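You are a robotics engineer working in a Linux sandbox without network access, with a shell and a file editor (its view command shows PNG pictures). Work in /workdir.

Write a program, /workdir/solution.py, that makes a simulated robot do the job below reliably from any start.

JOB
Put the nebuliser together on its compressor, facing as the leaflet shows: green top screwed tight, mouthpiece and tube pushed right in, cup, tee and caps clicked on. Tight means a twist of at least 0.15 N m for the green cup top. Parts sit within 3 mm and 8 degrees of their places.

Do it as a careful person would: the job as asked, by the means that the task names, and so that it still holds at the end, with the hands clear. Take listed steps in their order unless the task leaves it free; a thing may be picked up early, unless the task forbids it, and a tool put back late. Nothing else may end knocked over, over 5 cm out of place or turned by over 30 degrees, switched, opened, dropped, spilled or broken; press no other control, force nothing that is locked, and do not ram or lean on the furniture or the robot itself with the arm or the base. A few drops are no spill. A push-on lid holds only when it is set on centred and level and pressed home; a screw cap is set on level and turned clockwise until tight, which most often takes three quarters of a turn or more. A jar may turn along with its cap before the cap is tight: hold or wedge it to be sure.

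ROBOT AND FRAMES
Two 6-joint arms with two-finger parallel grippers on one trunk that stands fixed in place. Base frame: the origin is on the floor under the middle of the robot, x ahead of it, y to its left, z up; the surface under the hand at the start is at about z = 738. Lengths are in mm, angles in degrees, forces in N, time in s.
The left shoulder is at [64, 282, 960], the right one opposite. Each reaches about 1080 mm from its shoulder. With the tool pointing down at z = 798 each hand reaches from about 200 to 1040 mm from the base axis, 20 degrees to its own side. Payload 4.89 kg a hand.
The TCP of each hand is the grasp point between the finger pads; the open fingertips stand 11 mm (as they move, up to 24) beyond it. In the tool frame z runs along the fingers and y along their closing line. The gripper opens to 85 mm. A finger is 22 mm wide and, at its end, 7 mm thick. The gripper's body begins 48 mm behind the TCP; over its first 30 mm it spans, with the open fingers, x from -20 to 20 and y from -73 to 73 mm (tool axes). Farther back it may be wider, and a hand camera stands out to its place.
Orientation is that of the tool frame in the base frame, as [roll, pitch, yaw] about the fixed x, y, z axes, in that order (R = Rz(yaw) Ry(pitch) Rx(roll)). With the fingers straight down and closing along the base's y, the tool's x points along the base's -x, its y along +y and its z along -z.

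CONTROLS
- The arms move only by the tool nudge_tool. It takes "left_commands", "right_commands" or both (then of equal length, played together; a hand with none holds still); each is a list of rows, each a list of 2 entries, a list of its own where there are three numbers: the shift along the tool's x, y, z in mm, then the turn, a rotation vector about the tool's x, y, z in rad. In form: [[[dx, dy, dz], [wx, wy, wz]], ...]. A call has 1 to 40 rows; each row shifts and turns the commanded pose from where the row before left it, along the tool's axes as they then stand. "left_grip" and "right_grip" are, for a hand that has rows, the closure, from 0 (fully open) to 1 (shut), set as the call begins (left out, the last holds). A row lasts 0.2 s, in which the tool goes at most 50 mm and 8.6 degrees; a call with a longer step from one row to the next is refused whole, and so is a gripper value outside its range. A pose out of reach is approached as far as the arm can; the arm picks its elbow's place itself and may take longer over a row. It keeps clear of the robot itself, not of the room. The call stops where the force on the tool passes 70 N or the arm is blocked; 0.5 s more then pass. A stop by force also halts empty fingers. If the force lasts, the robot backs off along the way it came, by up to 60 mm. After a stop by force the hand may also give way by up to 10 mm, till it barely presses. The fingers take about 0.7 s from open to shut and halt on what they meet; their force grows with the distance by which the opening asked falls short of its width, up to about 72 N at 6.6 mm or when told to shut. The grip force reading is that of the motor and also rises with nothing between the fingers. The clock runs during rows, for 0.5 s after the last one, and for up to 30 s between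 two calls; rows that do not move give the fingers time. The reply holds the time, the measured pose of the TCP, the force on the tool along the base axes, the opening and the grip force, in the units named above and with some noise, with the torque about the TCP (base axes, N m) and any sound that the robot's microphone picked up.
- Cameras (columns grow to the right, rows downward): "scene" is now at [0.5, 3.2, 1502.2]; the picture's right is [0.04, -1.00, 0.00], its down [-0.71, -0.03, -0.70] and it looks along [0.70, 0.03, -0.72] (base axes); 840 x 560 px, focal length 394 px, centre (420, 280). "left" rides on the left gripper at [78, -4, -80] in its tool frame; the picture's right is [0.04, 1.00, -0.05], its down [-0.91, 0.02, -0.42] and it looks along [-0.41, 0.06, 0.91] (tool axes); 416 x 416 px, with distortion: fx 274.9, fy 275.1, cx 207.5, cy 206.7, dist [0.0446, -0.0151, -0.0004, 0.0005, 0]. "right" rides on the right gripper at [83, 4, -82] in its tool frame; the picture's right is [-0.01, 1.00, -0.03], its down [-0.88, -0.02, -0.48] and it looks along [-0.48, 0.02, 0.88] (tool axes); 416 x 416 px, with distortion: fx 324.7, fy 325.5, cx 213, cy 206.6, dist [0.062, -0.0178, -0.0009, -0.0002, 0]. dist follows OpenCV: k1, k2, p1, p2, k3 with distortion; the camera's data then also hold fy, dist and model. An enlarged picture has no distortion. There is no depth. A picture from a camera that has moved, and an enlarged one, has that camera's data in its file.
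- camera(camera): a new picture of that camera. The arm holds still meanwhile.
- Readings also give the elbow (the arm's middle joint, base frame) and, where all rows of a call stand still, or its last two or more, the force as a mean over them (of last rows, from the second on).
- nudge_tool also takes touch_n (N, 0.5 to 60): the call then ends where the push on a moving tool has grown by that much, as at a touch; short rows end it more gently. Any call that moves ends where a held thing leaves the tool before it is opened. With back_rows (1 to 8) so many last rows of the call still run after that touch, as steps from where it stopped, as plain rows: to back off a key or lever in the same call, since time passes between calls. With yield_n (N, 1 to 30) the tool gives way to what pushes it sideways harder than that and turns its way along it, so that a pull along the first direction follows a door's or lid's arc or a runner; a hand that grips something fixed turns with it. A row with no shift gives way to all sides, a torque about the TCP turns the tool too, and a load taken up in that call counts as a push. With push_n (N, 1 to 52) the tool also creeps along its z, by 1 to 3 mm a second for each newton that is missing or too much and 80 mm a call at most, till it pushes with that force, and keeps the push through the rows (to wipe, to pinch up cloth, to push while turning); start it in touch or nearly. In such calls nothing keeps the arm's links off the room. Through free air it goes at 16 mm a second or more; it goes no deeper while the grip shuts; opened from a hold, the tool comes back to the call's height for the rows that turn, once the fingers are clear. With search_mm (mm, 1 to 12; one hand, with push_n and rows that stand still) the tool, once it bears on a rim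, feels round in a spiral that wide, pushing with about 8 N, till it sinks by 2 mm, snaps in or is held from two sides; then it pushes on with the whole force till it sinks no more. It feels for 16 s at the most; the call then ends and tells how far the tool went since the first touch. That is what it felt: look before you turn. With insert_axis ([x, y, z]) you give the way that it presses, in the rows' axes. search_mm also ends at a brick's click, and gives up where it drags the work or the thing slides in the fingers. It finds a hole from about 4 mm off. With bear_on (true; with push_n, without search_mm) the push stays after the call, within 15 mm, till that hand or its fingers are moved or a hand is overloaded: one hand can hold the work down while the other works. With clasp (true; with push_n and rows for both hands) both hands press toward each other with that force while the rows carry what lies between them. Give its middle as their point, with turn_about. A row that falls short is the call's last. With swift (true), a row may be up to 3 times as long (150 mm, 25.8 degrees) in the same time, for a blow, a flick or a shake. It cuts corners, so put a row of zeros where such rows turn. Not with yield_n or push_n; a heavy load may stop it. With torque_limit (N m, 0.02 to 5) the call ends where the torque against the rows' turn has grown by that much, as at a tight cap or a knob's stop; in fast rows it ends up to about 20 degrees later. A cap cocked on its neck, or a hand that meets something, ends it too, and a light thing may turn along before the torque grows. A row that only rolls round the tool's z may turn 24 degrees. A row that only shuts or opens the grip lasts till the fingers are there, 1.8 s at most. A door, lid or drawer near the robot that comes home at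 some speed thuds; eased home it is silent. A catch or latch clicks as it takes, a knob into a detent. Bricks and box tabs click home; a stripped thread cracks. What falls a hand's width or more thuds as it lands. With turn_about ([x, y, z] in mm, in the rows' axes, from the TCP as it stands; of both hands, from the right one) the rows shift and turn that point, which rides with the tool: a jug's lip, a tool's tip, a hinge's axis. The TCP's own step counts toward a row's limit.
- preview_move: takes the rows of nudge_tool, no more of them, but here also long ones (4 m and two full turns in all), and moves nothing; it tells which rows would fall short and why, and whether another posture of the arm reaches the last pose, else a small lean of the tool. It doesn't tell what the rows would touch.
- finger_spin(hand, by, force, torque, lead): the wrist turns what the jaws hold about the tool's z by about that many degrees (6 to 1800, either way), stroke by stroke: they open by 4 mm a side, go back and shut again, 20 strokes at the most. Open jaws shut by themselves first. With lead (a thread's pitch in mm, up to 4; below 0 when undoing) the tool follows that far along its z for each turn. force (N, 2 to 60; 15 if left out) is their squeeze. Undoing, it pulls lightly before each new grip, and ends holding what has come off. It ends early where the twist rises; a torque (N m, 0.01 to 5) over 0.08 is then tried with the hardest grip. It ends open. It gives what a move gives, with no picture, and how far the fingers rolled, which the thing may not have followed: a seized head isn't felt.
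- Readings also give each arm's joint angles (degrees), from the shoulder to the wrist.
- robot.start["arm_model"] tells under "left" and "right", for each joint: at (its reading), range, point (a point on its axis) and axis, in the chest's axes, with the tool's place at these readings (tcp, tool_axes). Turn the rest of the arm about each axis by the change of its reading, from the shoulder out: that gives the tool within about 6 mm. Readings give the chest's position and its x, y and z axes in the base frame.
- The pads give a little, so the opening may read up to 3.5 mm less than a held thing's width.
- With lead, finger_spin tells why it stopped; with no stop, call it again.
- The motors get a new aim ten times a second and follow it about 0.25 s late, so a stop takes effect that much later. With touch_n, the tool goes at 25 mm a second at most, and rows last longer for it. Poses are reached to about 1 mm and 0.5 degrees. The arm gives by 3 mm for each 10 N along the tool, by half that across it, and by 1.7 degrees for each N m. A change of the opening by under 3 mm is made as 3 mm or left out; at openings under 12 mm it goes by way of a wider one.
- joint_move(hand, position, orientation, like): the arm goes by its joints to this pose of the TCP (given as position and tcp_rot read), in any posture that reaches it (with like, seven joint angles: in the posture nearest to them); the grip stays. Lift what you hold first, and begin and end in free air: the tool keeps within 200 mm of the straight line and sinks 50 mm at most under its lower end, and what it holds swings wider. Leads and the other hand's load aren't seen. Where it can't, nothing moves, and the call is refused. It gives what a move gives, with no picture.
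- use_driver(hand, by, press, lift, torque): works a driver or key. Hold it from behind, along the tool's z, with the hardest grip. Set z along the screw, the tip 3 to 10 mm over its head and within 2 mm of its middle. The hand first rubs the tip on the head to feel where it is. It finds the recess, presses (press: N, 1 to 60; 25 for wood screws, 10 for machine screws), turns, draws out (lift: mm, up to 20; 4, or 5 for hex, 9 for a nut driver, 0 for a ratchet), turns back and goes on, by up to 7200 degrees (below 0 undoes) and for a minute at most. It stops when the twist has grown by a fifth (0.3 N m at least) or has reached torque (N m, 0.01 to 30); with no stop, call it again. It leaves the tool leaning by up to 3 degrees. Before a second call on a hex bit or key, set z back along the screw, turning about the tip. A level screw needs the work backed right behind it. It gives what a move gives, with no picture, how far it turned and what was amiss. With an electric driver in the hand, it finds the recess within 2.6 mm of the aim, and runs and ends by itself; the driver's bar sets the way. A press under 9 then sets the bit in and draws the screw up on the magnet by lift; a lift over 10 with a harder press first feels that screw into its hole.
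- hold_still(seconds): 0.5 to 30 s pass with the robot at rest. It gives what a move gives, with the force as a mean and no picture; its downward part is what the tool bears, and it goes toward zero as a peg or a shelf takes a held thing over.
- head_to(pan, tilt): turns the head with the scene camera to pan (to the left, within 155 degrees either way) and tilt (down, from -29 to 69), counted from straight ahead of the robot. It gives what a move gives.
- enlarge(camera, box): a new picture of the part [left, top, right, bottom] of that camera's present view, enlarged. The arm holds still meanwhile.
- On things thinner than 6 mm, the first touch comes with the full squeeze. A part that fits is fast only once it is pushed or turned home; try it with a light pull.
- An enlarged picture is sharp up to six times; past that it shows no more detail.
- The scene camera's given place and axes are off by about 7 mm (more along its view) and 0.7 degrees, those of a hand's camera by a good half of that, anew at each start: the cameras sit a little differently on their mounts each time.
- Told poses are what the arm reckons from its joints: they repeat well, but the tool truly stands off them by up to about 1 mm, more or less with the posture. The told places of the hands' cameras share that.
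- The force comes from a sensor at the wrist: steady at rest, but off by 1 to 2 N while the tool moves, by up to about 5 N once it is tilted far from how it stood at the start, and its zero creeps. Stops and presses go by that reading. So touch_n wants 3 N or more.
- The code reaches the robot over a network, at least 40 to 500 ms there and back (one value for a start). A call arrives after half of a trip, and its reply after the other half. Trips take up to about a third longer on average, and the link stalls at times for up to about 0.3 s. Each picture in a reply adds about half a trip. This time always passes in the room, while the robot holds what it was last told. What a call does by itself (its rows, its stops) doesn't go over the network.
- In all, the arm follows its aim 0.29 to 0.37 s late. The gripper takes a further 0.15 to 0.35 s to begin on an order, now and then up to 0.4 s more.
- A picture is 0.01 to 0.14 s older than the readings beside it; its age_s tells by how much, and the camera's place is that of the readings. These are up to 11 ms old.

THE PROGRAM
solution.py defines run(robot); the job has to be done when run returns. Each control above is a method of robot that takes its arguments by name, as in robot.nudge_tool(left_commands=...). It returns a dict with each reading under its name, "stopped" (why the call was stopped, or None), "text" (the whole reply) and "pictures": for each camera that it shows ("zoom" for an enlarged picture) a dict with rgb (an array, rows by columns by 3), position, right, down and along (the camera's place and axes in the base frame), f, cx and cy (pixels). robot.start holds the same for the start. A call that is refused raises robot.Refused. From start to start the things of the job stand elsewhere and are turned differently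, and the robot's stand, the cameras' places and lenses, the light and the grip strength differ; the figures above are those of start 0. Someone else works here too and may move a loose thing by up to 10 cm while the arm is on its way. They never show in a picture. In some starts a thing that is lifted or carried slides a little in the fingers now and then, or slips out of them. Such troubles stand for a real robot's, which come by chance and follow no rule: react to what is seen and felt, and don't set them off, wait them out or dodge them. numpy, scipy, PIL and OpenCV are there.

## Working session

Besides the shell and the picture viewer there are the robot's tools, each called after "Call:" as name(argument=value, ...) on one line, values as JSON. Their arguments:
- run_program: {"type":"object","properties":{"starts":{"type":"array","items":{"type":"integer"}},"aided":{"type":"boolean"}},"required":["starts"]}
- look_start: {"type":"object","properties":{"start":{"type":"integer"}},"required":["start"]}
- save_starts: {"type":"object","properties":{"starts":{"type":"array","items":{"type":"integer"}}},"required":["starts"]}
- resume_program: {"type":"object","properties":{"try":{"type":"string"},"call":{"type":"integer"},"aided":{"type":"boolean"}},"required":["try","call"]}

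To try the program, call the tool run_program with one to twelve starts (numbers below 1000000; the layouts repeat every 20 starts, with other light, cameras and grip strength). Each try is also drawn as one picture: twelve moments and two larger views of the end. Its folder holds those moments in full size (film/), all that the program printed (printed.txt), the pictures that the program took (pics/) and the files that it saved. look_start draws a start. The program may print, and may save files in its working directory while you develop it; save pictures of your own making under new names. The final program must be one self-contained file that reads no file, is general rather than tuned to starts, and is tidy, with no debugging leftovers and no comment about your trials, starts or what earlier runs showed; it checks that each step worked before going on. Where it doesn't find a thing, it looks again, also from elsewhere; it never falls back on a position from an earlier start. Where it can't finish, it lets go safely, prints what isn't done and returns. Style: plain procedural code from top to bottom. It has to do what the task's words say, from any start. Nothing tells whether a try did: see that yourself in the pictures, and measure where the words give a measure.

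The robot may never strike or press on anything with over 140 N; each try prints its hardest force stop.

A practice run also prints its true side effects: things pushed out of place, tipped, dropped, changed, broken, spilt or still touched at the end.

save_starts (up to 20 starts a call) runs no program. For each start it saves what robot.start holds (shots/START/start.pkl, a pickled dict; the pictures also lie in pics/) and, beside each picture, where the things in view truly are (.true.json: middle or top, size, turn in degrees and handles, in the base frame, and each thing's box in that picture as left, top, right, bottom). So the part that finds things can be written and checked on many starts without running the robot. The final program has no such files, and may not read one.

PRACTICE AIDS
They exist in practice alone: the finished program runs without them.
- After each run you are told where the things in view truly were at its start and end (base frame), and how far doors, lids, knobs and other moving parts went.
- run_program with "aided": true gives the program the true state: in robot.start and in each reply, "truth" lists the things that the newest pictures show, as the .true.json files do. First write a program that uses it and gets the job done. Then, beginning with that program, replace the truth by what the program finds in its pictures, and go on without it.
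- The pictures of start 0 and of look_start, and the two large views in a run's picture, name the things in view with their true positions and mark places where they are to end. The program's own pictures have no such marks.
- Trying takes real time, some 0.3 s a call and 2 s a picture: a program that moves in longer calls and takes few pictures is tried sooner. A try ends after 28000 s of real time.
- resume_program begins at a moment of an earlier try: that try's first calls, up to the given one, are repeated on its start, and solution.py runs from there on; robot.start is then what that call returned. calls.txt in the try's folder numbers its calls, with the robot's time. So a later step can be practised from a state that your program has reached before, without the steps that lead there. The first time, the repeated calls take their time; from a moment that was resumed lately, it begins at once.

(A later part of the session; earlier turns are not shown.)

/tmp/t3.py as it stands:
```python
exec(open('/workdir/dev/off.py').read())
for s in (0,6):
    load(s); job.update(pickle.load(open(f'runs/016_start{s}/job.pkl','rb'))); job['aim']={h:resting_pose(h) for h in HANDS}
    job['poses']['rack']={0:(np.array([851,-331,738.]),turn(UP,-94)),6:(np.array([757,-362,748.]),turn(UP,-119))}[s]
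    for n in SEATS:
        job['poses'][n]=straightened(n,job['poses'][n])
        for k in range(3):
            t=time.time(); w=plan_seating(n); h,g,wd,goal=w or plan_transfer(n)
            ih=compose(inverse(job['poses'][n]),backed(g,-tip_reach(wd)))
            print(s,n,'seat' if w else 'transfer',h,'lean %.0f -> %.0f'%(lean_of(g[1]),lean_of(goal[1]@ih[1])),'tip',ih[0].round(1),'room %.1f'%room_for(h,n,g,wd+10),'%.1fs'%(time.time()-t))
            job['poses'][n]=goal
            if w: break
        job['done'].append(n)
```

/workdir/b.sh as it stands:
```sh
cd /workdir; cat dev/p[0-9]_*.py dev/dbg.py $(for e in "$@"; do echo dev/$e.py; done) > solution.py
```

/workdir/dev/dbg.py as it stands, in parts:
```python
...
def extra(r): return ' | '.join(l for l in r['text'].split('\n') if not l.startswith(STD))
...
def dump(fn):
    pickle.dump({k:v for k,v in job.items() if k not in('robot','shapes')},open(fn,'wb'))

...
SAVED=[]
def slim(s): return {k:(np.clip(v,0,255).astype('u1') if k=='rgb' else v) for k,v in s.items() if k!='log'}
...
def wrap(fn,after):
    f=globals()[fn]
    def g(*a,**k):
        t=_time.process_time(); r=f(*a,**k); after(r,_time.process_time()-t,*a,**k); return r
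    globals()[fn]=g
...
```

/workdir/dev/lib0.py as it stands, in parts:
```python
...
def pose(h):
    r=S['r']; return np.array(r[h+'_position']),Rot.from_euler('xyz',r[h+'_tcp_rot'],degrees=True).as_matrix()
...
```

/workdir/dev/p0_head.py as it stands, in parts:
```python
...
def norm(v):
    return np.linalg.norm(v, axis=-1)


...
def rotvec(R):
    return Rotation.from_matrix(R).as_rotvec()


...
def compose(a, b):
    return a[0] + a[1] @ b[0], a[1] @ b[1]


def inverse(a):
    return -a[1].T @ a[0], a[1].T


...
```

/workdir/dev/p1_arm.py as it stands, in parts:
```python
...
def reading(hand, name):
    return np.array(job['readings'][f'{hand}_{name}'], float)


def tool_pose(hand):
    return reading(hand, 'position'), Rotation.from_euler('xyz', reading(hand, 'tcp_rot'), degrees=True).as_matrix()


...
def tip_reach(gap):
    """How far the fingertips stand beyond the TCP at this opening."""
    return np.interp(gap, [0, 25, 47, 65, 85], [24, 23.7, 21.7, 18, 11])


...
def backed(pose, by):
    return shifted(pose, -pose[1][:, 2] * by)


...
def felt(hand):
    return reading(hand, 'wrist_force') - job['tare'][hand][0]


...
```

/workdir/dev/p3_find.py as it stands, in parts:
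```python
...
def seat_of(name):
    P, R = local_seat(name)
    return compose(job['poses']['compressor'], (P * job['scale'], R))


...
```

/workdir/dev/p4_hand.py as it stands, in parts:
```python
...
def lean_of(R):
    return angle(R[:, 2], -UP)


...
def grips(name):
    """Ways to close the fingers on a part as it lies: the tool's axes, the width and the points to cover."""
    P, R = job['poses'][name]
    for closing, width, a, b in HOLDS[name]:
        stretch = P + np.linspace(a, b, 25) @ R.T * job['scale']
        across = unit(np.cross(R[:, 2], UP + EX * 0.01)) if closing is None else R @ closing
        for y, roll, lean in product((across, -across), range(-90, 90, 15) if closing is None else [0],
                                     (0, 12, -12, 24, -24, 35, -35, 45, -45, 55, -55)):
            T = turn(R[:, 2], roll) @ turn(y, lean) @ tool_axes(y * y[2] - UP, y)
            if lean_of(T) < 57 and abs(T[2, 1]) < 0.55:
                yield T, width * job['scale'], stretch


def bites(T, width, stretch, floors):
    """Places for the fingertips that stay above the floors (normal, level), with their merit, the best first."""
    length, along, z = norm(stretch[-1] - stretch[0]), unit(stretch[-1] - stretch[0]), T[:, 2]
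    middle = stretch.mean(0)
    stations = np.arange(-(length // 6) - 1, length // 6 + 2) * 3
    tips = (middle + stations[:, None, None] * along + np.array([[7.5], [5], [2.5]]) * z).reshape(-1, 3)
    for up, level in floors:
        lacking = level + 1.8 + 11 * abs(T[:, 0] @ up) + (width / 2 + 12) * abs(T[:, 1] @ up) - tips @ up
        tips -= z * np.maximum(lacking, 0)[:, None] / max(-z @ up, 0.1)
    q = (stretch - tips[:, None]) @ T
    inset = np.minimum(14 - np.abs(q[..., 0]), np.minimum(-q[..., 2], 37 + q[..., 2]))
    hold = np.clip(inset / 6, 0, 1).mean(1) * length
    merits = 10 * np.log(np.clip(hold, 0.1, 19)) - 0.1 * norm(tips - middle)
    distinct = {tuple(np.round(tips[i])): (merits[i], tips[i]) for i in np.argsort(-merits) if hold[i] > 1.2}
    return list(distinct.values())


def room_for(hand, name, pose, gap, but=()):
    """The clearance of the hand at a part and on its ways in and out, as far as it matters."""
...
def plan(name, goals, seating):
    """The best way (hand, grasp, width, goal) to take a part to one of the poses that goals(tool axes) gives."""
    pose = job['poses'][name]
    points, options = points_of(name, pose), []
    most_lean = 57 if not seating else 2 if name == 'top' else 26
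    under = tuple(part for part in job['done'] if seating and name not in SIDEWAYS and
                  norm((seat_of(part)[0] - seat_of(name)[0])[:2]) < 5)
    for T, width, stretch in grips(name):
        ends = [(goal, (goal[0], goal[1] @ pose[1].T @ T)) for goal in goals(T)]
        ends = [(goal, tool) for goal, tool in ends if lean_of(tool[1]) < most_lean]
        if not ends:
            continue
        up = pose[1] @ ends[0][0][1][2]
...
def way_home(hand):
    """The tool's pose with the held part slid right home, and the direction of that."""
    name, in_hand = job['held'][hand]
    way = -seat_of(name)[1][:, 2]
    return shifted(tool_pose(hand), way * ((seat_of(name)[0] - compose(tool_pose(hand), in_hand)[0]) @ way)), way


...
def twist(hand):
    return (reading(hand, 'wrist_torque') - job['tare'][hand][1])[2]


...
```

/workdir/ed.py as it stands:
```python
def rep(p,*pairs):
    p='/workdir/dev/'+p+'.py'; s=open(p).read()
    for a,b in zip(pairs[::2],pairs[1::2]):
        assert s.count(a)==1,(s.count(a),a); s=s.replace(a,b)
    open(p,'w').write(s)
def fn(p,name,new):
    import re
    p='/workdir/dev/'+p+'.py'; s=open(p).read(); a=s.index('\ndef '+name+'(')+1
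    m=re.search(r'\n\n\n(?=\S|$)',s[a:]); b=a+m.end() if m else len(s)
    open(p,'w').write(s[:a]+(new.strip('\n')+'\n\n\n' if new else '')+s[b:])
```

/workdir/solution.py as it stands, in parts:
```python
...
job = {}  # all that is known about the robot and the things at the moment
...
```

```bash
cd /workdir && python3 - <<'E'
from ed import *
rep('p4_hand',"35, -35, 45, -45, 55, -55","36, -36, 44, -44, 52, -52, 60, -60","lean_of(T) < 57","lean_of(T) < 62","most_lean = 57","most_lean = 62","np.clip(hold, 0.1, 19)","np.clip(hold, 0.1, min(0.7 * length, 22))")
E
cat >> dev/dbg.py <<'E'

def _sv(tag,shots): SAVED.append((tag,job['readings']['time_s'],[slim(s) for s in shots]))
def _rel(name,pose):
    P,R=compose(inverse(seat_of(name)),pose); return '%s ax %s yaw %.1f'%(P.round(1),np.degrees(R[:2,2]).round(1),(np.degrees(np.arctan2(R[1,0],R[0,0]))+90)%180-90)
def _fit(r,t,name,pose,shots,*a,**k):
    import sys; f=sys._getframe(2); who=f.f_code.co_name
    if who[0]=='<': who=f.f_back.f_code.co_name
    if who in('recognise','<module>'): return
    if who=='see_again': who=f.f_back.f_code.co_name
    h=shots[0]['camera']; A=tool_pose(h)[1] if name in SEATS and h!='scene' else np.eye(3)
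    print('   fit',who,name,'d',((r[0][0]-pose[0])@A).round(1),np.degrees(rotvec(r[0][1]@pose[1].T)@A).round(1),'%.2f'%r[1],_rel(name,r[0]) if who=='inspect' else '')
    SAVED.append(('fit',who,name,pose,r,[slim(s) for s in shots],job['readings']['time_s'],list(job['done']),job['poses']['compressor'],A))
wrap('fit',_fit)
NC=[0]
def _call(r,t,c,**k):
    NC[0]+=1
    if c=='nudge_tool' and extra(r).strip(): print('   !',NC[0],extra(r)[:200])
wrap('call',_call)
def _plan(r,t,name,goals,seating):
    if not r: return print('  plan',name,seating,'none %.1fs'%t)
    h,g,wd,goal=r; ih=compose(inverse(job['poses'][name]),backed(g,-tip_reach(wd)))
    print('  plan',NC[0],name,'seat' if seating else 'transfer',h,'lean %.0f>%.0f'%(lean_of(g[1]),lean_of(goal[1]@ih[1])),'tip',ih[0].round(1),'room %.1f'%room_for(h,name,g,wd+10))
wrap('plan',_plan)
wrap('close_on',lambda r,t,h,n,g,w:print('  grip',n,'%.1f'%(reading(h,'finger_gap')-w),reading(h,'finger_force')))
wrap('advance',lambda r,t,h,g,way,most,b:print('  adv',NC[0],most,'short %.1f F %.1f aside %.1f'%(r,-felt(h)@way,norm(np.cross(felt(h),way)))))
wrap('roll',lambda r,t,h,d,s,**k:print('    roll',d,'T %.2f z %.1f'%(twist(h),tool_pose(h)[0][2]-way_home(h)[0][0][2]),felt(h).round(1)))
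wrap('brace',lambda r,t,h,p:print('  brace',r,h,tool_pose(h)[1][:,2]))
wrap('put_on',lambda r,t,n,f:(print('DONE',n,NC[0],job['readings']['time_s']),dump(f'job_{n}.pkl')))
_run=run
def run(robot):
    import sys; sys.stdout=open('log.txt','w',buffering=1)
    try: _run(robot)
    finally:
        job['saved']=SAVED; dump('job.pkl')
        sys.__stdout__.write(''.join(l for l in open('log.txt') if l.split(':')[0] in SEATS or l.startswith(('Not','The'))))
E
python3 /tmp/t3.py | grep -E 'tee|cover|cup'; sh b.sh
```

```text
  plan 0 cover seat right lean 0>0 tip [0.  0.  4.3] room 8.0
0 cover seat right lean 0 -> 0 tip [0.  0.  4.3] room 8.0 0.1s
  plan cup True none 0.1s
  plan 0 cup transfer right lean 38>54 tip [ 0.8 -2.9 21.6] room 5.7
0 cup transfer right lean 38 -> 54 tip [ 0.8 -2.9 21.6] room 5.7 0.4s
  plan 0 cup seat left lean 0>0 tip [-0.   0.  16.2] room 8.0
0 cup seat left lean 0 -> 0 tip [-0.   0.  16.2] room 8.0 0.6s
  plan tee True none 0.0s
  plan tee False none 0.0s
  plan 0 tee transfer left lean 0>0 tip [ 0.  -4.9 30.8] room 8.0
0 tee transfer left lean 0 -> 0 tip [ 0.  -4.9 30.8] room 8.0 0.2s
  plan tee True none 0.0s
  plan tee False none 0.1s
  plan 0 tee transfer left lean 0>0 tip [ 0.  -4.9 30.8] room 8.0
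0 tee transfer left lean 0 -> 0 tip [ 0.  -4.9 30.8] room 8.0 0.3s
  plan tee True none 0.0s
  plan tee False none 0.1s
  plan 0 tee transfer left lean 0>0 tip [ 0.  -4.9 30.8] room 8.0
0 tee transfer left lean 0 -> 0 tip [ 0.  -4.9 30.8] room 8.0 0.3s
  plan 0 cover seat right lean 0>0 tip [0.  0.  4.5] room 8.0
6 cover seat right lean 0 -> 0 tip [0.  0.  4.5] room 8.0 0.1s
  plan cup True none 0.1s
  plan cup False none 0.2s
  plan 0 cup transfer left lean 0>0 tip [ 0.  -7.5 27. ] room 8.0
6 cup transfer left lean 0 -> 0 tip [ 0.  -7.5 27. ] room 8.0 0.6s
  plan cup True none 0.1s
  plan 0 cup transfer left lean 52>38 tip [-0.  -4.6 18.2] room 8.0
6 cup transfer left lean 52 -> 38 tip [-0.  -4.6 18.2] room 8.0 0.3s
  plan 0 cup seat right lean 0>0 tip [ 0.  -0.  16.1] room 8.0
6 cup seat right lean 0 -> 0 tip [ 0.  -0.  16.1] room 8.0 0.6s
  plan tee True none 0.0s
  plan tee False none 0.0s
  plan 0 tee transfer left lean 0>1 tip [ 0.  -4.9 31.1] room 8.0
6 tee transfer left lean 0 -> 1 tip [ 0.  -4.9 31.1] room 8.0 0.2s
  plan tee True none 0.0s
  plan 0 tee transfer left lean 52>49 tip [ 0.  -4.5 23.3] room 8.0
6 tee transfer left lean 52 -> 49 tip [ 0.  -4.5 23.3] room 8.0 0.1s
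  plan 0 tee seat right lean 0>0 tip [ 0.  -0.  21.7] room 8.0
6 tee seat right lean 0 -> 0 tip [ 0.  -0.  21.7] room 8.0 0.0s
```

Call:
run_program(starts=[0,8], aided=true)

```text
start 0: the program ran to its end; ended at 3000 s after 2382 calls; force stops 0; side effects: none; picture: runs/017_start0/film.png
truly, at the start (base frame, mm): nebuliser compressor middle [735.0, -4.0, 781.0], turned -109.0 degrees; felt filter middle [886.0, 236.0, 747.0], turned -35.0 degrees; blue jet baffle middle [629.0, 154.0, 759.0], turned -164.0 degrees; mouthpiece middle [805.0, -335.0, 754.0], turned 44.0 degrees; ribbed tube middle [781.0, -188.0, 750.0], turned 7.0 degrees; filter cover middle [615.0, -249.0, 749.0], turned 155.0 degrees; nebuliser cup middle [609.0, -12.0, 756.0], turned 95.0 degrees; green cup top middle [605.0, 326.0, 756.0], turned -103.0 degrees; white tee piece middle [892.0, 160.0, 751.0], turned 73.0 degrees; orange valve cap middle [852.0, -136.0, 744.0], turned 153.0 degrees
truly, at the end (base frame, mm): nebuliser compressor middle [718.0, 10.0, 781.0], turned -104.0 degrees; felt filter middle [736.0, -54.0, 814.0], turned -37.0 degrees; blue jet baffle middle [720.0, 33.0, 850.0], turned -149.0 degrees; mouthpiece middle [734.0, 89.0, 895.0], turned -105.0 degrees; ribbed tube middle [781.0, -188.0, 750.0], turned 7.0 degrees; filter cover middle [736.0, -54.0, 816.0], turned -105.0 degrees; nebuliser cup middle [720.0, 33.0, 836.0], turned 150.0 degrees; green cup top middle [720.0, 33.0, 868.0], turned 93.0 degrees; white tee piece middle [720.0, 33.0, 898.0], turned 77.0 degrees; orange valve cap middle [720.0, 33.0, 923.0], turned 171.0 degrees
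cup: the cup slid in the fingers
cup: the cup slid in the fingers
cup: the cup did not stay where it was put
cup: the cup did not slide onto its seat
cup: the cup did not slide onto its seat
cup: the cup did not slide onto its seat
tee: the tee could not be turned the right way
tee: the tee could not be turned the right way
tee: the tee could not be turned the right way
tee: the tee could not be turned the right way
mouthpiece: the mouthpiece is not right home
mouthpiece: the right hand fell short
mouthpiece: the right hand fell short
mouthpiece: the mouthpiece is not seen on its seat
mouthpiece: the mouthpiece is not seen on its seat
mouthpiece: the mouthpiece is not seen on its seat
mouthpiece: the mouthpiece is not found
mouthpiece: the mouthpiece is not found
Not put on: mouthpiece, tube

start 8: the program ran to its end; ended at 2013 s after 1409 calls; force stops 0; side effects: none; picture: runs/017_start8/film.png
truly, at the start (base frame, mm): nebuliser compressor middle [613.0, 59.0, 776.0], turned -106.0 degrees; felt filter middle [722.0, -305.0, 742.0], turned 88.0 degrees; blue jet baffle middle [416.0, 234.0, 754.0], turned 174.0 degrees; mouthpiece middle [518.0, -302.0, 744.0], turned 38.0 degrees; ribbed tube middle [790.0, -225.0, 745.0], turned 84.0 degrees; filter cover middle [455.0, -192.0, 744.0], turned -128.0 degrees; nebuliser cup middle [447.0, 173.0, 751.0], turned 8.0 degrees; green cup top middle [762.0, 103.0, 750.0], turned -3.0 degrees; white tee piece middle [551.0, 244.0, 746.0], turned 81.0 degrees; orange valve cap middle [781.0, 345.0, 738.0], turned 76.0 degrees; drying rack middle [678.0, -197.0, 740.0], turned -92.0 degrees
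truly, at the end (base frame, mm): nebuliser compressor middle [613.0, 62.0, 776.0], turned -106.0 degrees; mouthpiece middle [518.0, -302.0, 744.0], turned 38.0 degrees; ribbed tube middle [790.0, -225.0, 745.0], turned 84.0 degrees; filter cover middle [630.0, -3.0, 812.0], turned -107.0 degrees; nebuliser cup middle [616.0, 86.0, 832.0], turned -7.0 degrees; green cup top middle [616.0, 86.0, 864.0], turned -82.0 degrees; white tee piece middle [616.0, 86.0, 895.0], turned 74.0 degrees; orange valve cap middle [616.0, 86.0, 921.0], turned 29.0 degrees
cover: the compressor is not where it was
cover: the compressor is not measured well
cover: the cover is not right home
cup: the cup is not where it was
cup: the cup slid in the fingers
tee: the tee is not right home
tee: the tee is not right home
tee: the tee is not right home
tee: the tee is not right home
cap: the cap slid in the fingers
cap: the cap is not right home
cap: the cap is not right home
cap: the cap is not right home
cap: the cap is not right home
cap: the cap is not right home
cap: the cap is not right home
cap: the cap is not right home
Not put on: cap, mouthpiece, tube
```

```bash
cd /workdir && wc -l dev/*.py && cat dev/p0_head.py dev/p1_arm.py
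```

```text
    75 dev/dbg.py
    22 dev/e1.py
    39 dev/e2.py
    27 dev/e3.py
    77 dev/e4.py
    18 dev/e5.py
    53 dev/e6.py
    10 dev/e7.py
    26 dev/e8.py
    54 dev/f3.py
   108 dev/fitdims.py
    45 dev/lib0.py
    12 dev/off.py
   162 dev/p0_head.py
   294 dev/p1_arm.py
   254 dev/p2_fit.py
   340 dev/p3_find.py
   361 dev/p4_hand.py
    86 dev/p5_run.py
  2063 total
"""Put the nebuliser together on its compressor, in the leaflet's order.

Lengths are in mm and angles in degrees. A pose is a pair (position, rotation matrix).
"""
from contextlib import suppress
from itertools import product

import cv2
import numpy as np
from scipy import ndimage
from scipy.spatial.transform import Rotation

HANDS = ('left', 'right')
SIDE = {'left': 1, 'right': -1}
OTHER = {'left': 'right', 'right': 'left'}
EX, EY, UP = np.eye(3)
FULL_GAP = 85.2

# The steps in order. For each part: the height of its seat over the compressor's top, how far it slides on,
# and how much of that way may be left when a light push is stopped.
SEATS = {'filter': (0, 9.4, 2.5), 'cover': (0, 20.4, 3.5), 'cup': (8.4, 11.4, 3.5), 'baffle': (25.6, 31.4, 2.5),
         'top': (48.2, 22, 6), 'tee': (69, 17.1, 3.5), 'cap': (118.5, 8.8, 3.5),
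         'mouthpiece': (100.6, 17.5, 12), 'tube': (100.6, 17.5, 12)}
SIDEWAYS = {'mouthpiece': -1, 'tube': 1}  # which way they point along the compressor
CLICKING = ('cover', 'cup', 'tee', 'cap')
FACING = ('cover', 'tee', 'mouthpiece')  # the others may sit turned any way
TIGHT = 0.4  # N m

# How a part may be held: closing line (None for any across its axis), width, and the ends of the line to cover.
HOLDS = {'filter': [(None, 17.6, UP, UP * 19.3)], 'cover': [(None, 32.2, UP * 3, UP * 23)],
         'cup': [(None, 39, UP * 12.4, UP * 44)], 'baffle': [(None, 13.2, UP * 20, UP * 42.7)],
         'top': [(None, 46.6, UP * 0, UP * 12.9)], 'cap': [(None, 22.4, UP * 0, UP * 11.3)],
         'tee': [(EY, 28.6, UP * 3, UP * 25), (EX, 62.2, UP * 19, UP * 44), (UP, 58.3, [-7, 0, 29], [7, 0, 29])],
         'mouthpiece': [(EX, 27.4, UP * 22, UP * 54)], 'tube': [(None, 26, UP * 24, UP * 84)]}
SUNK = {'filter': 9.4, 'baffle': 31.4}  # how much of a seated part the fingers can't get at

# Sections (height, radius) of the round parts at scale 1, from the end that goes on first.
SECTIONS = {
    'filter': [(0, 0), (0, 7.7), (1.1, 8.8), (19.3, 8.8), (20.4, 7.7), (20.4, 0)],
    'cover': [(0, 13.2), (0, 16.1), (23.2, 16.1), (24.2, 15.1), (24.2, 0), (21, 0), (21, 13.2)],
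    'cup': [(0, 5.5), (0, 16.4), (12.4, 16.4), (12.4, 19.5), (48.6, 19.5), (48.6, 16.6), (16.2, 16.6),
            (16.2, 3.9), (37.4, 3.9), (37.4, 0), (12, 0), (12, 5.5)],
    'baffle': [(0, 4.4), (0, 11.6), (2.2, 11.6), (2.2, 7.15), (22.6, 7.15), (22.6, 6.6), (42.7, 6.6),
               (44.6, 4.7), (44.6, 0), (22, 0), (22, 4.4)],
    'top': [(0, 20), (0, 23.3), (12.9, 23.3), (12.9, 15.4), (20.7, 15.4), (20.7, 10.7), (37.2, 10.7),
            (37.9, 10), (37.9, 8.2), (9.5, 8.2), (9.5, 20)],
    'tee': [(0, 13), (0, 14.4), (17.6, 14.4), (17.6, 13.6), (24, 13.4), (24, 0), (17, 0), (17, 11), (2, 11)],
    'cap': [(0, 8.3), (0, 11.2), (11.3, 11.2), (12.6, 9.9), (12.6, 0), (9, 0), (9, 8.3)],
    'mouthpiece': [(0, 8.6), (0, 9.9), (0.8, 10.7), (17.6, 10.7), (17.6, 13.2), (29.5, 13.2), (48, 14.2),
                   (66.3, 13.6), (66.3, 11.9), (29.5, 8.6)],
    'tube': [(0, 8.8), (0, 9.9), (0.8, 10.7), (17.4, 10.7), (17.4, 13.2), (31.1, 13.2), (31.1, 12.9),
             (105, 12.9), (105, 13.2), (116.8, 13.2), (116.8, 11.5)],
}
TEE_PEG = [(41, 0), (41, 10.7), (49.5, 10.7), (49.5, 7.8), (57.3, 7.8), (58.3, 6.8), (58.3, 0)]
TEE_PIPE = [(-31.1, 13), (-31.1, 14.15), (31.1, 14.15), (31.1, 13), (29, 11), (-29, 11)]
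TEE_PIPE_HEIGHT = 31.6
BILL = ([29.5, 48, 66.3], [1, 0.62, 0.45])  # how the mouthpiece flattens along its length

# The compressor's origin is on its top under the air spigot, with x toward the filter's end.
SPIGOT = [(0, 0), (0, 18.4), (7.8, 18.4), (7.8, 4.7), (18.8, 4.7), (19.8, 3.7), (19.8, 0)]
SOCKET = [(0, 9.2), (0, 12.5), (9.4, 12.5), (9.4, 10.4), (8.2, 9.2)]
SOCKET_AT = np.array([84.75, 39.0, 0])
CASE_MIDDLE = np.array([26.0, 13.0, -35.0])
CASE_HALF = np.array([92.6, 63.4, 35.0])
RACK_HALF = np.array([73.0, 53.5, 1.5])
RACK_PEGS = [(-29.5, 46), (-29.5, 14.5), (34.5, 46), (34.5, 14.5), (-20.3, -13.5), (-20.3, -44.5)]
RACK_HEIGHT = 16.6
RACK_BAR = (np.array([-58.5, -29, 6]), np.array([3.2, 10, 6]))

# Level rectangles (middle, half size) that show as edges: vents, slots, and the rack's plate and bar.
FRAMES = {'compressor': [((-42.5 + 7.8 * i, 48.75, 0), (1.4, 12.65, 0)) for i in range(8)],
          'cover': [((0, y, 24.2), (7.9, 0.8, 0)) for y in (-4.9, 0, 4.9)],
          'rack': [(UP * 2 * RACK_HALF, RACK_HALF), (RACK_BAR[0] + UP * RACK_BAR[1], RACK_BAR[1])]}

# Colours against the table's, as logarithms: brightness, red over green, blue over green.
COLOURS = {'cap': (0.2, 0.45, -0.45), 'top': (-0.4, -0.47, -0.35), 'baffle': (-0.4, -0.33, 0.34),
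           'tube': (0.1, -0.2, 0.19), 'filter': (0.35, 0.06, -0.26), 'tee': (0.65, 0.05, -0.055),
           'mouthpiece': (0.65, 0.05, -0.055), 'cup': (0.5, -0.02, -0.015), 'cover': (0.15, 0.01, 0),
           'paper': (0.65, 0.055, -0.065), 'rack': (0.4, -0.1, -0.13)}
# How far each part may be tipped about its x axis when it lies loose.
RESTING = {'filter': (0, 90), 'cover': (0, 90, 180), 'cup': (0, 90, 180), 'baffle': (0, 97), 'top': (0, 90, 117, 180),
           'tee': (0, 91, 101), 'cap': (0, 90, 180), 'mouthpiece': (78, 90, 101, 110), 'tube': (82, 90, 98)}

LEVEL = [0.01, 0.01, 1e4, 1e4, 1e4, 0.01]  # for fits in which a thing may only slide and turn on its level
PINCHED = [0.1, 1, 30, 3, 3, 1]  # likewise, in the tool's axes, for a thing that the fingers have just closed on
CELL = 2.0
GRID = np.stack(np.meshgrid(np.arange(200, 1302, CELL), np.arange(-900, 900, CELL), 0, indexing='ij'), -1)[:, :, 0]

job = {}  # all that is known about the robot and the things at the moment


class Setback(Exception):
    """A step didn't work as meant."""


# ---------------------------------------------------------------- geometry

def norm(v):
    return np.linalg.norm(v, axis=-1)


def unit(v):
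    return v / (norm(v)[..., None] + 1e-12)


def rotation(vector):
    return Rotation.from_rotvec(vector).as_matrix()


def turn(axis, degrees):
    return rotation(np.asarray(axis) * np.radians(degrees))


def rotvec(R):
    return Rotation.from_matrix(R).as_rotvec()


def angle(a, b):
    return np.degrees(np.arctan2(norm(np.cross(a, b)), np.dot(a, b)))


def swing(a, b):
    """The shortest rotation that takes direction a to direction b."""
    axis = np.cross(a, b)
    return turn(unit(axis if norm(axis) > 1e-6 else np.cross(a, [0.6, 0.8, 0])), angle(a, b))


def compose(a, b):
    return a[0] + a[1] @ b[0], a[1] @ b[1]


def inverse(a):
    return -a[1].T @ a[0], a[1].T


def shifted(pose, by):
    return pose[0] + by, pose[1]


def tool_axes(along, closing):
    z = unit(along)
    y = unit(closing - z * (closing @ z))
    return np.array([np.cross(y, z), y, z]).T


def pointing_down(yaw=0.0, lean=0.0):
    """Fingers down, then leant to point forward, then turned about the vertical."""
    return turn(UP, yaw) @ turn(EY, -lean) @ np.diag([-1.0, 1, -1])


def block(middle, axes, half, radius=0.0):
    """A box, with its edges along z rounded outward by radius."""
    return np.asarray(middle, float), axes, np.asarray(half, float), radius


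def block_distance(solid, points):
    middle, axes, half, radius = solid
    q = np.abs((points - middle) @ axes) - half
    side = norm(np.maximum(q[..., :2], 0)) + np.minimum(q[..., :2].max(-1), 0) - radius
    return np.hypot(np.maximum(side, 0), np.maximum(q[..., 2], 0)) + np.minimum(np.maximum(side, q[..., 2]), 0)


# ---------------------------------------------------------------- the arms and what is in their way

def call(control, **arguments):
    reply = getattr(job['robot'], control)(**arguments)
    job['snaps'] += 'snap' in reply['text']
    if 'left_position' in reply:
        job['readings'] = reply
    return reply


def reading(hand, name):
    return np.array(job['readings'][f'{hand}_{name}'], float)


def tool_pose(hand):
    return reading(hand, 'position'), Rotation.from_euler('xyz', reading(hand, 'tcp_rot'), degrees=True).as_matrix()


def arm_lengths(hand):
    model = job['robot'].start['arm_model'][hand]
    p, axis = np.array(model['point']), np.array(model['axis'])
    return {'base': p[0] + job['robot'].start['chest position'], 'offset': (p[5] - p[0]) @ axis[1],
            'upper': norm(np.cross(p[3] - p[1], axis[1])), 'fore': norm(p[4] - p[3]),
            'wrist': abs((p[6] - p[5]) @ axis[5]), 'tool': abs((model['tcp'] - p[5]) @ axis[6]),
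            'range': np.array(model['range'])[[0, 1, 3, 4, 5, 6]]}


def posture(hand, pose):
    """Joint angles and the links as balls (x, y, z, radius) for a tool pose; None if out of reach."""
    arm, side, (P, R) = job['arm'][hand], SIDE[hand], pose
    z = R[:, 2]
    wrist = P - z * arm['tool']
    w = wrist - arm['base']
    if np.hypot(w[0], w[1]) < abs(arm['offset']) + 60:
        return None
    heading = np.arctan2(w[1], w[0]) - np.arcsin(arm['offset'] / np.hypot(w[0], w[1]))
    ahead = np.array([np.cos(heading), np.sin(heading), 0])
    across = np.array([-ahead[1], ahead[0], 0])
    pitch = np.arctan2(-z @ ahead, -z[2])
    link = np.cos(pitch) * ahead - np.sin(pitch) * UP
    out, up = (w - arm['wrist'] * link) @ np.array([ahead, UP]).T
    cosine = (out ** 2 + up ** 2 - arm['upper'] ** 2 - arm['fore'] ** 2) / (2 * arm['upper'] * arm['fore'])
    if abs(cosine) > 0.975 or abs(z @ across) > 0.94:
        return None
    bend = np.arccos(cosine)
    lift = np.arctan2(out, up) - np.arctan2(arm['fore'] * np.sin(bend), arm['upper'] + arm['fore'] * cosine)
    angles = np.degrees([-side * heading, lift, bend, lift + bend - pitch, np.pi / 2 + np.arcsin(side * z @ across),
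                         -side * np.arctan2(link @ R[:, 1], -link @ R[:, 0])])
    if np.any(angles < arm['range'][:, 0] + 6) or np.any(angles > arm['range'][:, 1] - 8):
        return None
    elbow = arm['base'] + arm['upper'] * (np.sin(lift) * ahead + np.cos(lift) * UP)
    fore_end = arm['base'] + out * ahead + up * UP
    balls = [(*(elbow + (fore_end - elbow) * t), 58) for t in np.linspace(0, 1, 7)]
    balls += [(*(fore_end + across * arm['offset'] * t), 55) for t in (-0.2, 0.5, 1)]
    balls += [(*(wrist - link * (arm['wrist'] + 30)), 52), (*wrist, 55), (*(wrist - z * 30), 52)]
    return angles, np.array(balls)


def tip_reach(gap):
    """How far the fingertips stand beyond the TCP at this opening."""
    return np.interp(gap, [0, 25, 47, 65, 85], [24, 23.7, 21.7, 18, 11])


def hand_balls(pose, gap):
    """The gripper and its camera as balls."""
    half, tip = gap / 2, tip_reach(gap)
    finger = [(x, half + 3.5, tip - 3.6, 3.8) for x in (-7.5, 0, 7.5)]
    finger += [(x, half + 7, tip - back, 7.3) for x in (-4.5, 4.5) for back in (11, 19, 27, 35)]
    finger += [(0, half + 12, tip - 47, 14), (0, half + 23, tip - 50, 13), (0, half / 2 + 42, tip / 2 - 63, 17),
               (0, half / 2 + 12, -52, 19), (0, half / 4 + 50, -82, 17)]
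    body = [(0, 0, -70, 22), (0, 24, -88, 22), (0, -24, -88, 22), (80, 0, -100, 25), (55, 2, -122, 15),
            (-42, 0, -100, 20)] + [(0, 0, z, 42) for z in (-130, -160, -190)]
    balls = np.vstack([finger, np.array(finger) * [1, -1, 1, 1], body])
    return np.c_[balls[:, :3] @ pose[1].T + pose[0], balls[:, 3]]


def size_of(name):
    """Length and greatest radius of a part."""
    return np.max(SECTIONS[name] + (TEE_PEG if name == 'tee' else []), axis=0) * job['scale']


def middle_of(name, pose):
    return pose[0] + pose[1][:, 2] * size_of(name)[0] / 2


def blocks_of(name, pose):
    P, R = pose
    s = job['scale']
    if name == 'compressor':
        return [block(P + R @ CASE_MIDDLE * s, R, CASE_HALF * s - [8, 8, 0], 8),
                block(P + R @ [-41, -42, -14] * s, R, np.array([11, 30, 23]) * s),
                block(P + UP * 4 * s, R, [0, 0, 4 * s], 18.5 * s), block(P + UP * 10 * s, R, [0, 0, 10 * s], 5 * s),
                block(P + R @ SOCKET_AT * s, R, [0, 0, 9.5 * s], 12.5 * s)]
    if name == 'rack':
        pieces = [(UP * RACK_HALF, RACK_HALF), RACK_BAR]
        pieces += [((x, y, RACK_HEIGHT / 2), (3, 1.6, RACK_HEIGHT / 2)) for x, y in RACK_PEGS]
        return [block(P + R @ middle * s, R, np.array(half) * s) for middle, half in pieces]
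    length, radius = size_of(name)
    solids = [block(middle_of(name, pose), R, [0, 0, length / 2], radius)]
    if name == 'tee':
        solids.append(block(P + R[:, 2] * TEE_PIPE_HEIGHT * s, R[:, [1, 2, 0]], [0, 0, 31.1 * s], 14.2 * s))
    return solids


def obstacles(but=()):
    things = [b for name, pose in job['poses'].items() if name not in but for b in blocks_of(name, pose)]
    return things + [b for name, b in job['room'].items() if name not in but]


def load_balls(hand, pose):
    if not job['held'][hand]:
        return np.zeros((0, 4))
    name, in_hand = job['held'][hand]
    return np.array([(*(middle + axes[:, 2] * t * max(half[2] - 0.6 * radius, 0)), radius * 1.1)
                     for middle, axes, half, radius in blocks_of(name, compose(pose, in_hand))
                     for t in np.linspace(-1, 1, 5)])


def arm_balls(hand, pose, gap):
    found = posture(hand, pose)
    return None if found is None else np.vstack([hand_balls(pose, gap), found[1]])


def ball_gap(a, b):
    return (norm(a[:, None, :3] - b[None, :, :3]) - a[:, None, 3] - b[None, :, 3]).min()


def room_left(points, solids):
    """The distance of each point from the nearest of the blocks."""
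    middle, axes, half, radius = map(np.array, zip(*solids))
    return block_distance((middle[:, None], axes, half[:, None], radius[:, None]), points).min(0)


def clearance(hand, pose, gap=None, but=(), loaded=False):
    """Least distance of the arm in this pose from the room, the things and the other arm."""
    balls = arm_balls(hand, pose, reading(hand, 'finger_gap') if gap is None else gap)
    if balls is None:
        return -999.0
    balls[:, 3] += np.clip(balls[:, 3] - 10, 0, 45) * 0.3
    over_table = (balls[:, 2] - balls[:, 3])[balls[:, 3] > 10].min() - job['table']
    if loaded:
        balls = np.vstack([balls, load_balls(hand, pose)])
    other = arm_balls(OTHER[hand], job['aim'][OTHER[hand]], reading(OTHER[hand], 'finger_gap'))
    return min(over_table, (room_left(balls[:, :3], obstacles(but)) - balls[:, 3]).min(),
               999.0 if other is None else ball_gap(balls, other) - 10)


# ---------------------------------------------------------------- moving

def send(hand, poses, **options):
    """Take the tool through poses, a row each."""
    for first in range(0, len(poses), 40):
        rows = []
        for P, R in poses[first:first + 40]:
            P0, R0 = job['aim'][hand]
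            rows.append([(R0.T @ (P - P0)).tolist(), rotvec(R0.T @ R).tolist()])
            job['aim'][hand] = P, R
        reply = call('nudge_tool', **{f'{hand}_commands': rows}, **options)
        off = compose(inverse(job['aim'][hand]), tool_pose(hand))
        astray = norm(reading(hand, 'wrist_force')) < 7 and (norm(off[0]) > 5 or norm(rotvec(off[1])) > 0.1)
        if reply['stopped'] or 'push_n' in options or astray:
            job['aim'][hand] = tool_pose(hand)
        if job['held'][hand] and 'left the tool' in (reply['stopped'] or ''):
            name, job['held'][hand] = job['held'][hand][0], None
            raise Setback(f'the {name} slipped out of the fingers')
        if reply['stopped']:
            break
    return reply


def line(a, b, step=45.0, degrees=7.5):
    w = rotvec(b[1] @ a[1].T)
    n = int(max(norm(b[0] - a[0]) / step, np.degrees(norm(w)) / degrees)) + 1
    return [(a[0] + (b[0] - a[0]) * t, rotation(w * t) @ a[1]) for t in np.arange(1, n + 1) / n]


def glide(hand, pose, step=20.0, **options):
    return send(hand, line(job['aim'][hand], pose, step), **options)


def shift(hand, by, step=20.0, **options):
    return glide(hand, shifted(job['aim'][hand], by), step, **options)


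def stay(hand, rows=2, **options):
    return send(hand, [job['aim'][hand]] * rows, **options)


def set_gap(hand, gap):
    return stay(hand, 1, **{f'{hand}_grip': float(np.clip(1 - gap / FULL_GAP, 0, 1))})


def settle(hand, pose, within=0.45):
    """Go straight to a pose and trim what the joints' friction leaves over."""
    glide(hand, pose)
    for _ in range(4):
        P, R = tool_pose(hand)
        w = rotvec(pose[1] @ R.T)
        if norm(pose[0] - P) < within and norm(w) < 0.008:
            break
        glide(hand, (job['aim'][hand][0] + (pose[0] - P) * 0.7, rotation(w * 0.5) @ job['aim'][hand][1]))


def backed(pose, by):
    return shifted(pose, -pose[1][:, 2] * by)


def tare(hand):
    stay(hand, 3)
    job['tare'][hand] = reading(hand, 'wrist_force'), reading(hand, 'wrist_torque')


def felt(hand):
    return reading(hand, 'wrist_force') - job['tare'][hand][0]


def ease(hand):
    """Give way till the tool hardly presses."""
    for _ in range(5):
        force, z = felt(hand), job['aim'][hand][1][:, 2]
        if norm(force) < 2.5:
            break
        shift(hand, 0.16 * force + 0.2 * z * (force @ z), 4)
    job['aim'][hand] = tool_pose(hand)


def advance(hand, goal, way, most, beyond):
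    """Push toward a pose in small steps, yielding sideways, up to a force or a click; gives how far short it ends."""
    snaps = job['snaps']
    for _ in range(60):
        short, force = (goal[0] - tool_pose(hand)[0]) @ way, felt(hand)
        if short < -beyond or -force @ way > most or job['snaps'] > snaps:
            break
        aside = force - way * (force @ way)
        shift(hand, way * 1.5 + 0.08 * aside * (norm(aside) > 2))
    return short


def leg(hand, a, b):
    """A straight way between two poses, with the roll going the way round that the wrist allows."""
    ends = [posture(hand, pose) for pose in (a, b)]
    if None in ends:
        return None if ends[1] is None else line(a, b)
    tilt = rotvec(swing(a[1][:, 2], b[1][:, 2]))
    roll = np.degrees(rotvec((rotation(tilt) @ a[1]).T @ b[1])[2])
    by_joints = SIDE[hand] * ((ends[1][0][0] - ends[0][0][0]) - (ends[1][0][5] - ends[0][0][5]))
    roll += 360 * np.round((by_joints - roll) / 360)
    step = 30 if job['held'][hand] else 45
    n = int(max(norm(b[0] - a[0]) / step, np.hypot(np.degrees(norm(tilt)), roll) / 8)) + 1
    return [(a[0] + (b[0] - a[0]) * t, rotation(tilt * t) @ a[1] @ turn(UP, roll * t)) for t in np.arange(1, n + 1) / n]


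def route(hand, goal):
    """The lowest clear way to a pose: straight, or over a height, or round by the arm's resting place."""
    here = job['aim'][hand]
    ends = [(pose[0], min(clearance(hand, pose, loaded=True) - 3, 10)) for pose in (here, goal)]
    ways = [[goal]]
    for rise in (60, 130, 200, 270, 340):
        over = [shifted(pose, UP * max(job['table'] + rise - pose[0][2], 0)) for pose in (here, goal)]
        ways.append(over + [goal])
    ways += [[way[0], resting_pose(hand), way[1], goal] for way in ways[2:]]
    for way in ways:
        legs = [leg(hand, a, b) for a, b in zip([here] + way, way)]
        if None in legs:
            continue
        poses = [pose for part in legs for pose in part]
        if all(clearance(hand, pose, loaded=True) > min(min(c + 0.15 * norm((pose[0] - P)[:2]) for P, c in ends), 25)
               for pose in poses):
            return poses
    return None


def travel(hand, goal):
    for _ in range(2):
        poses = route(hand, goal)
        if poses is None:
            raise Setback(f'no clear way for the {hand} hand')
        reply = send(hand, poses)
        if reply['stopped']:
            raise Setback(f"the {hand} hand was stopped: {reply['stopped']}")
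        if norm(tool_pose(hand)[0] - goal[0]) < 5:
            return
    raise Setback(f'the {hand} hand fell short')


def resting_pose(hand):
    return np.array([400.0, 300 * SIDE[hand] - 30, job['table'] + 420]), pointing_down()


def rest(hand):
    if norm(job['aim'][hand][0] - resting_pose(hand)[0]) > 20:
        travel(hand, resting_pose(hand))
```

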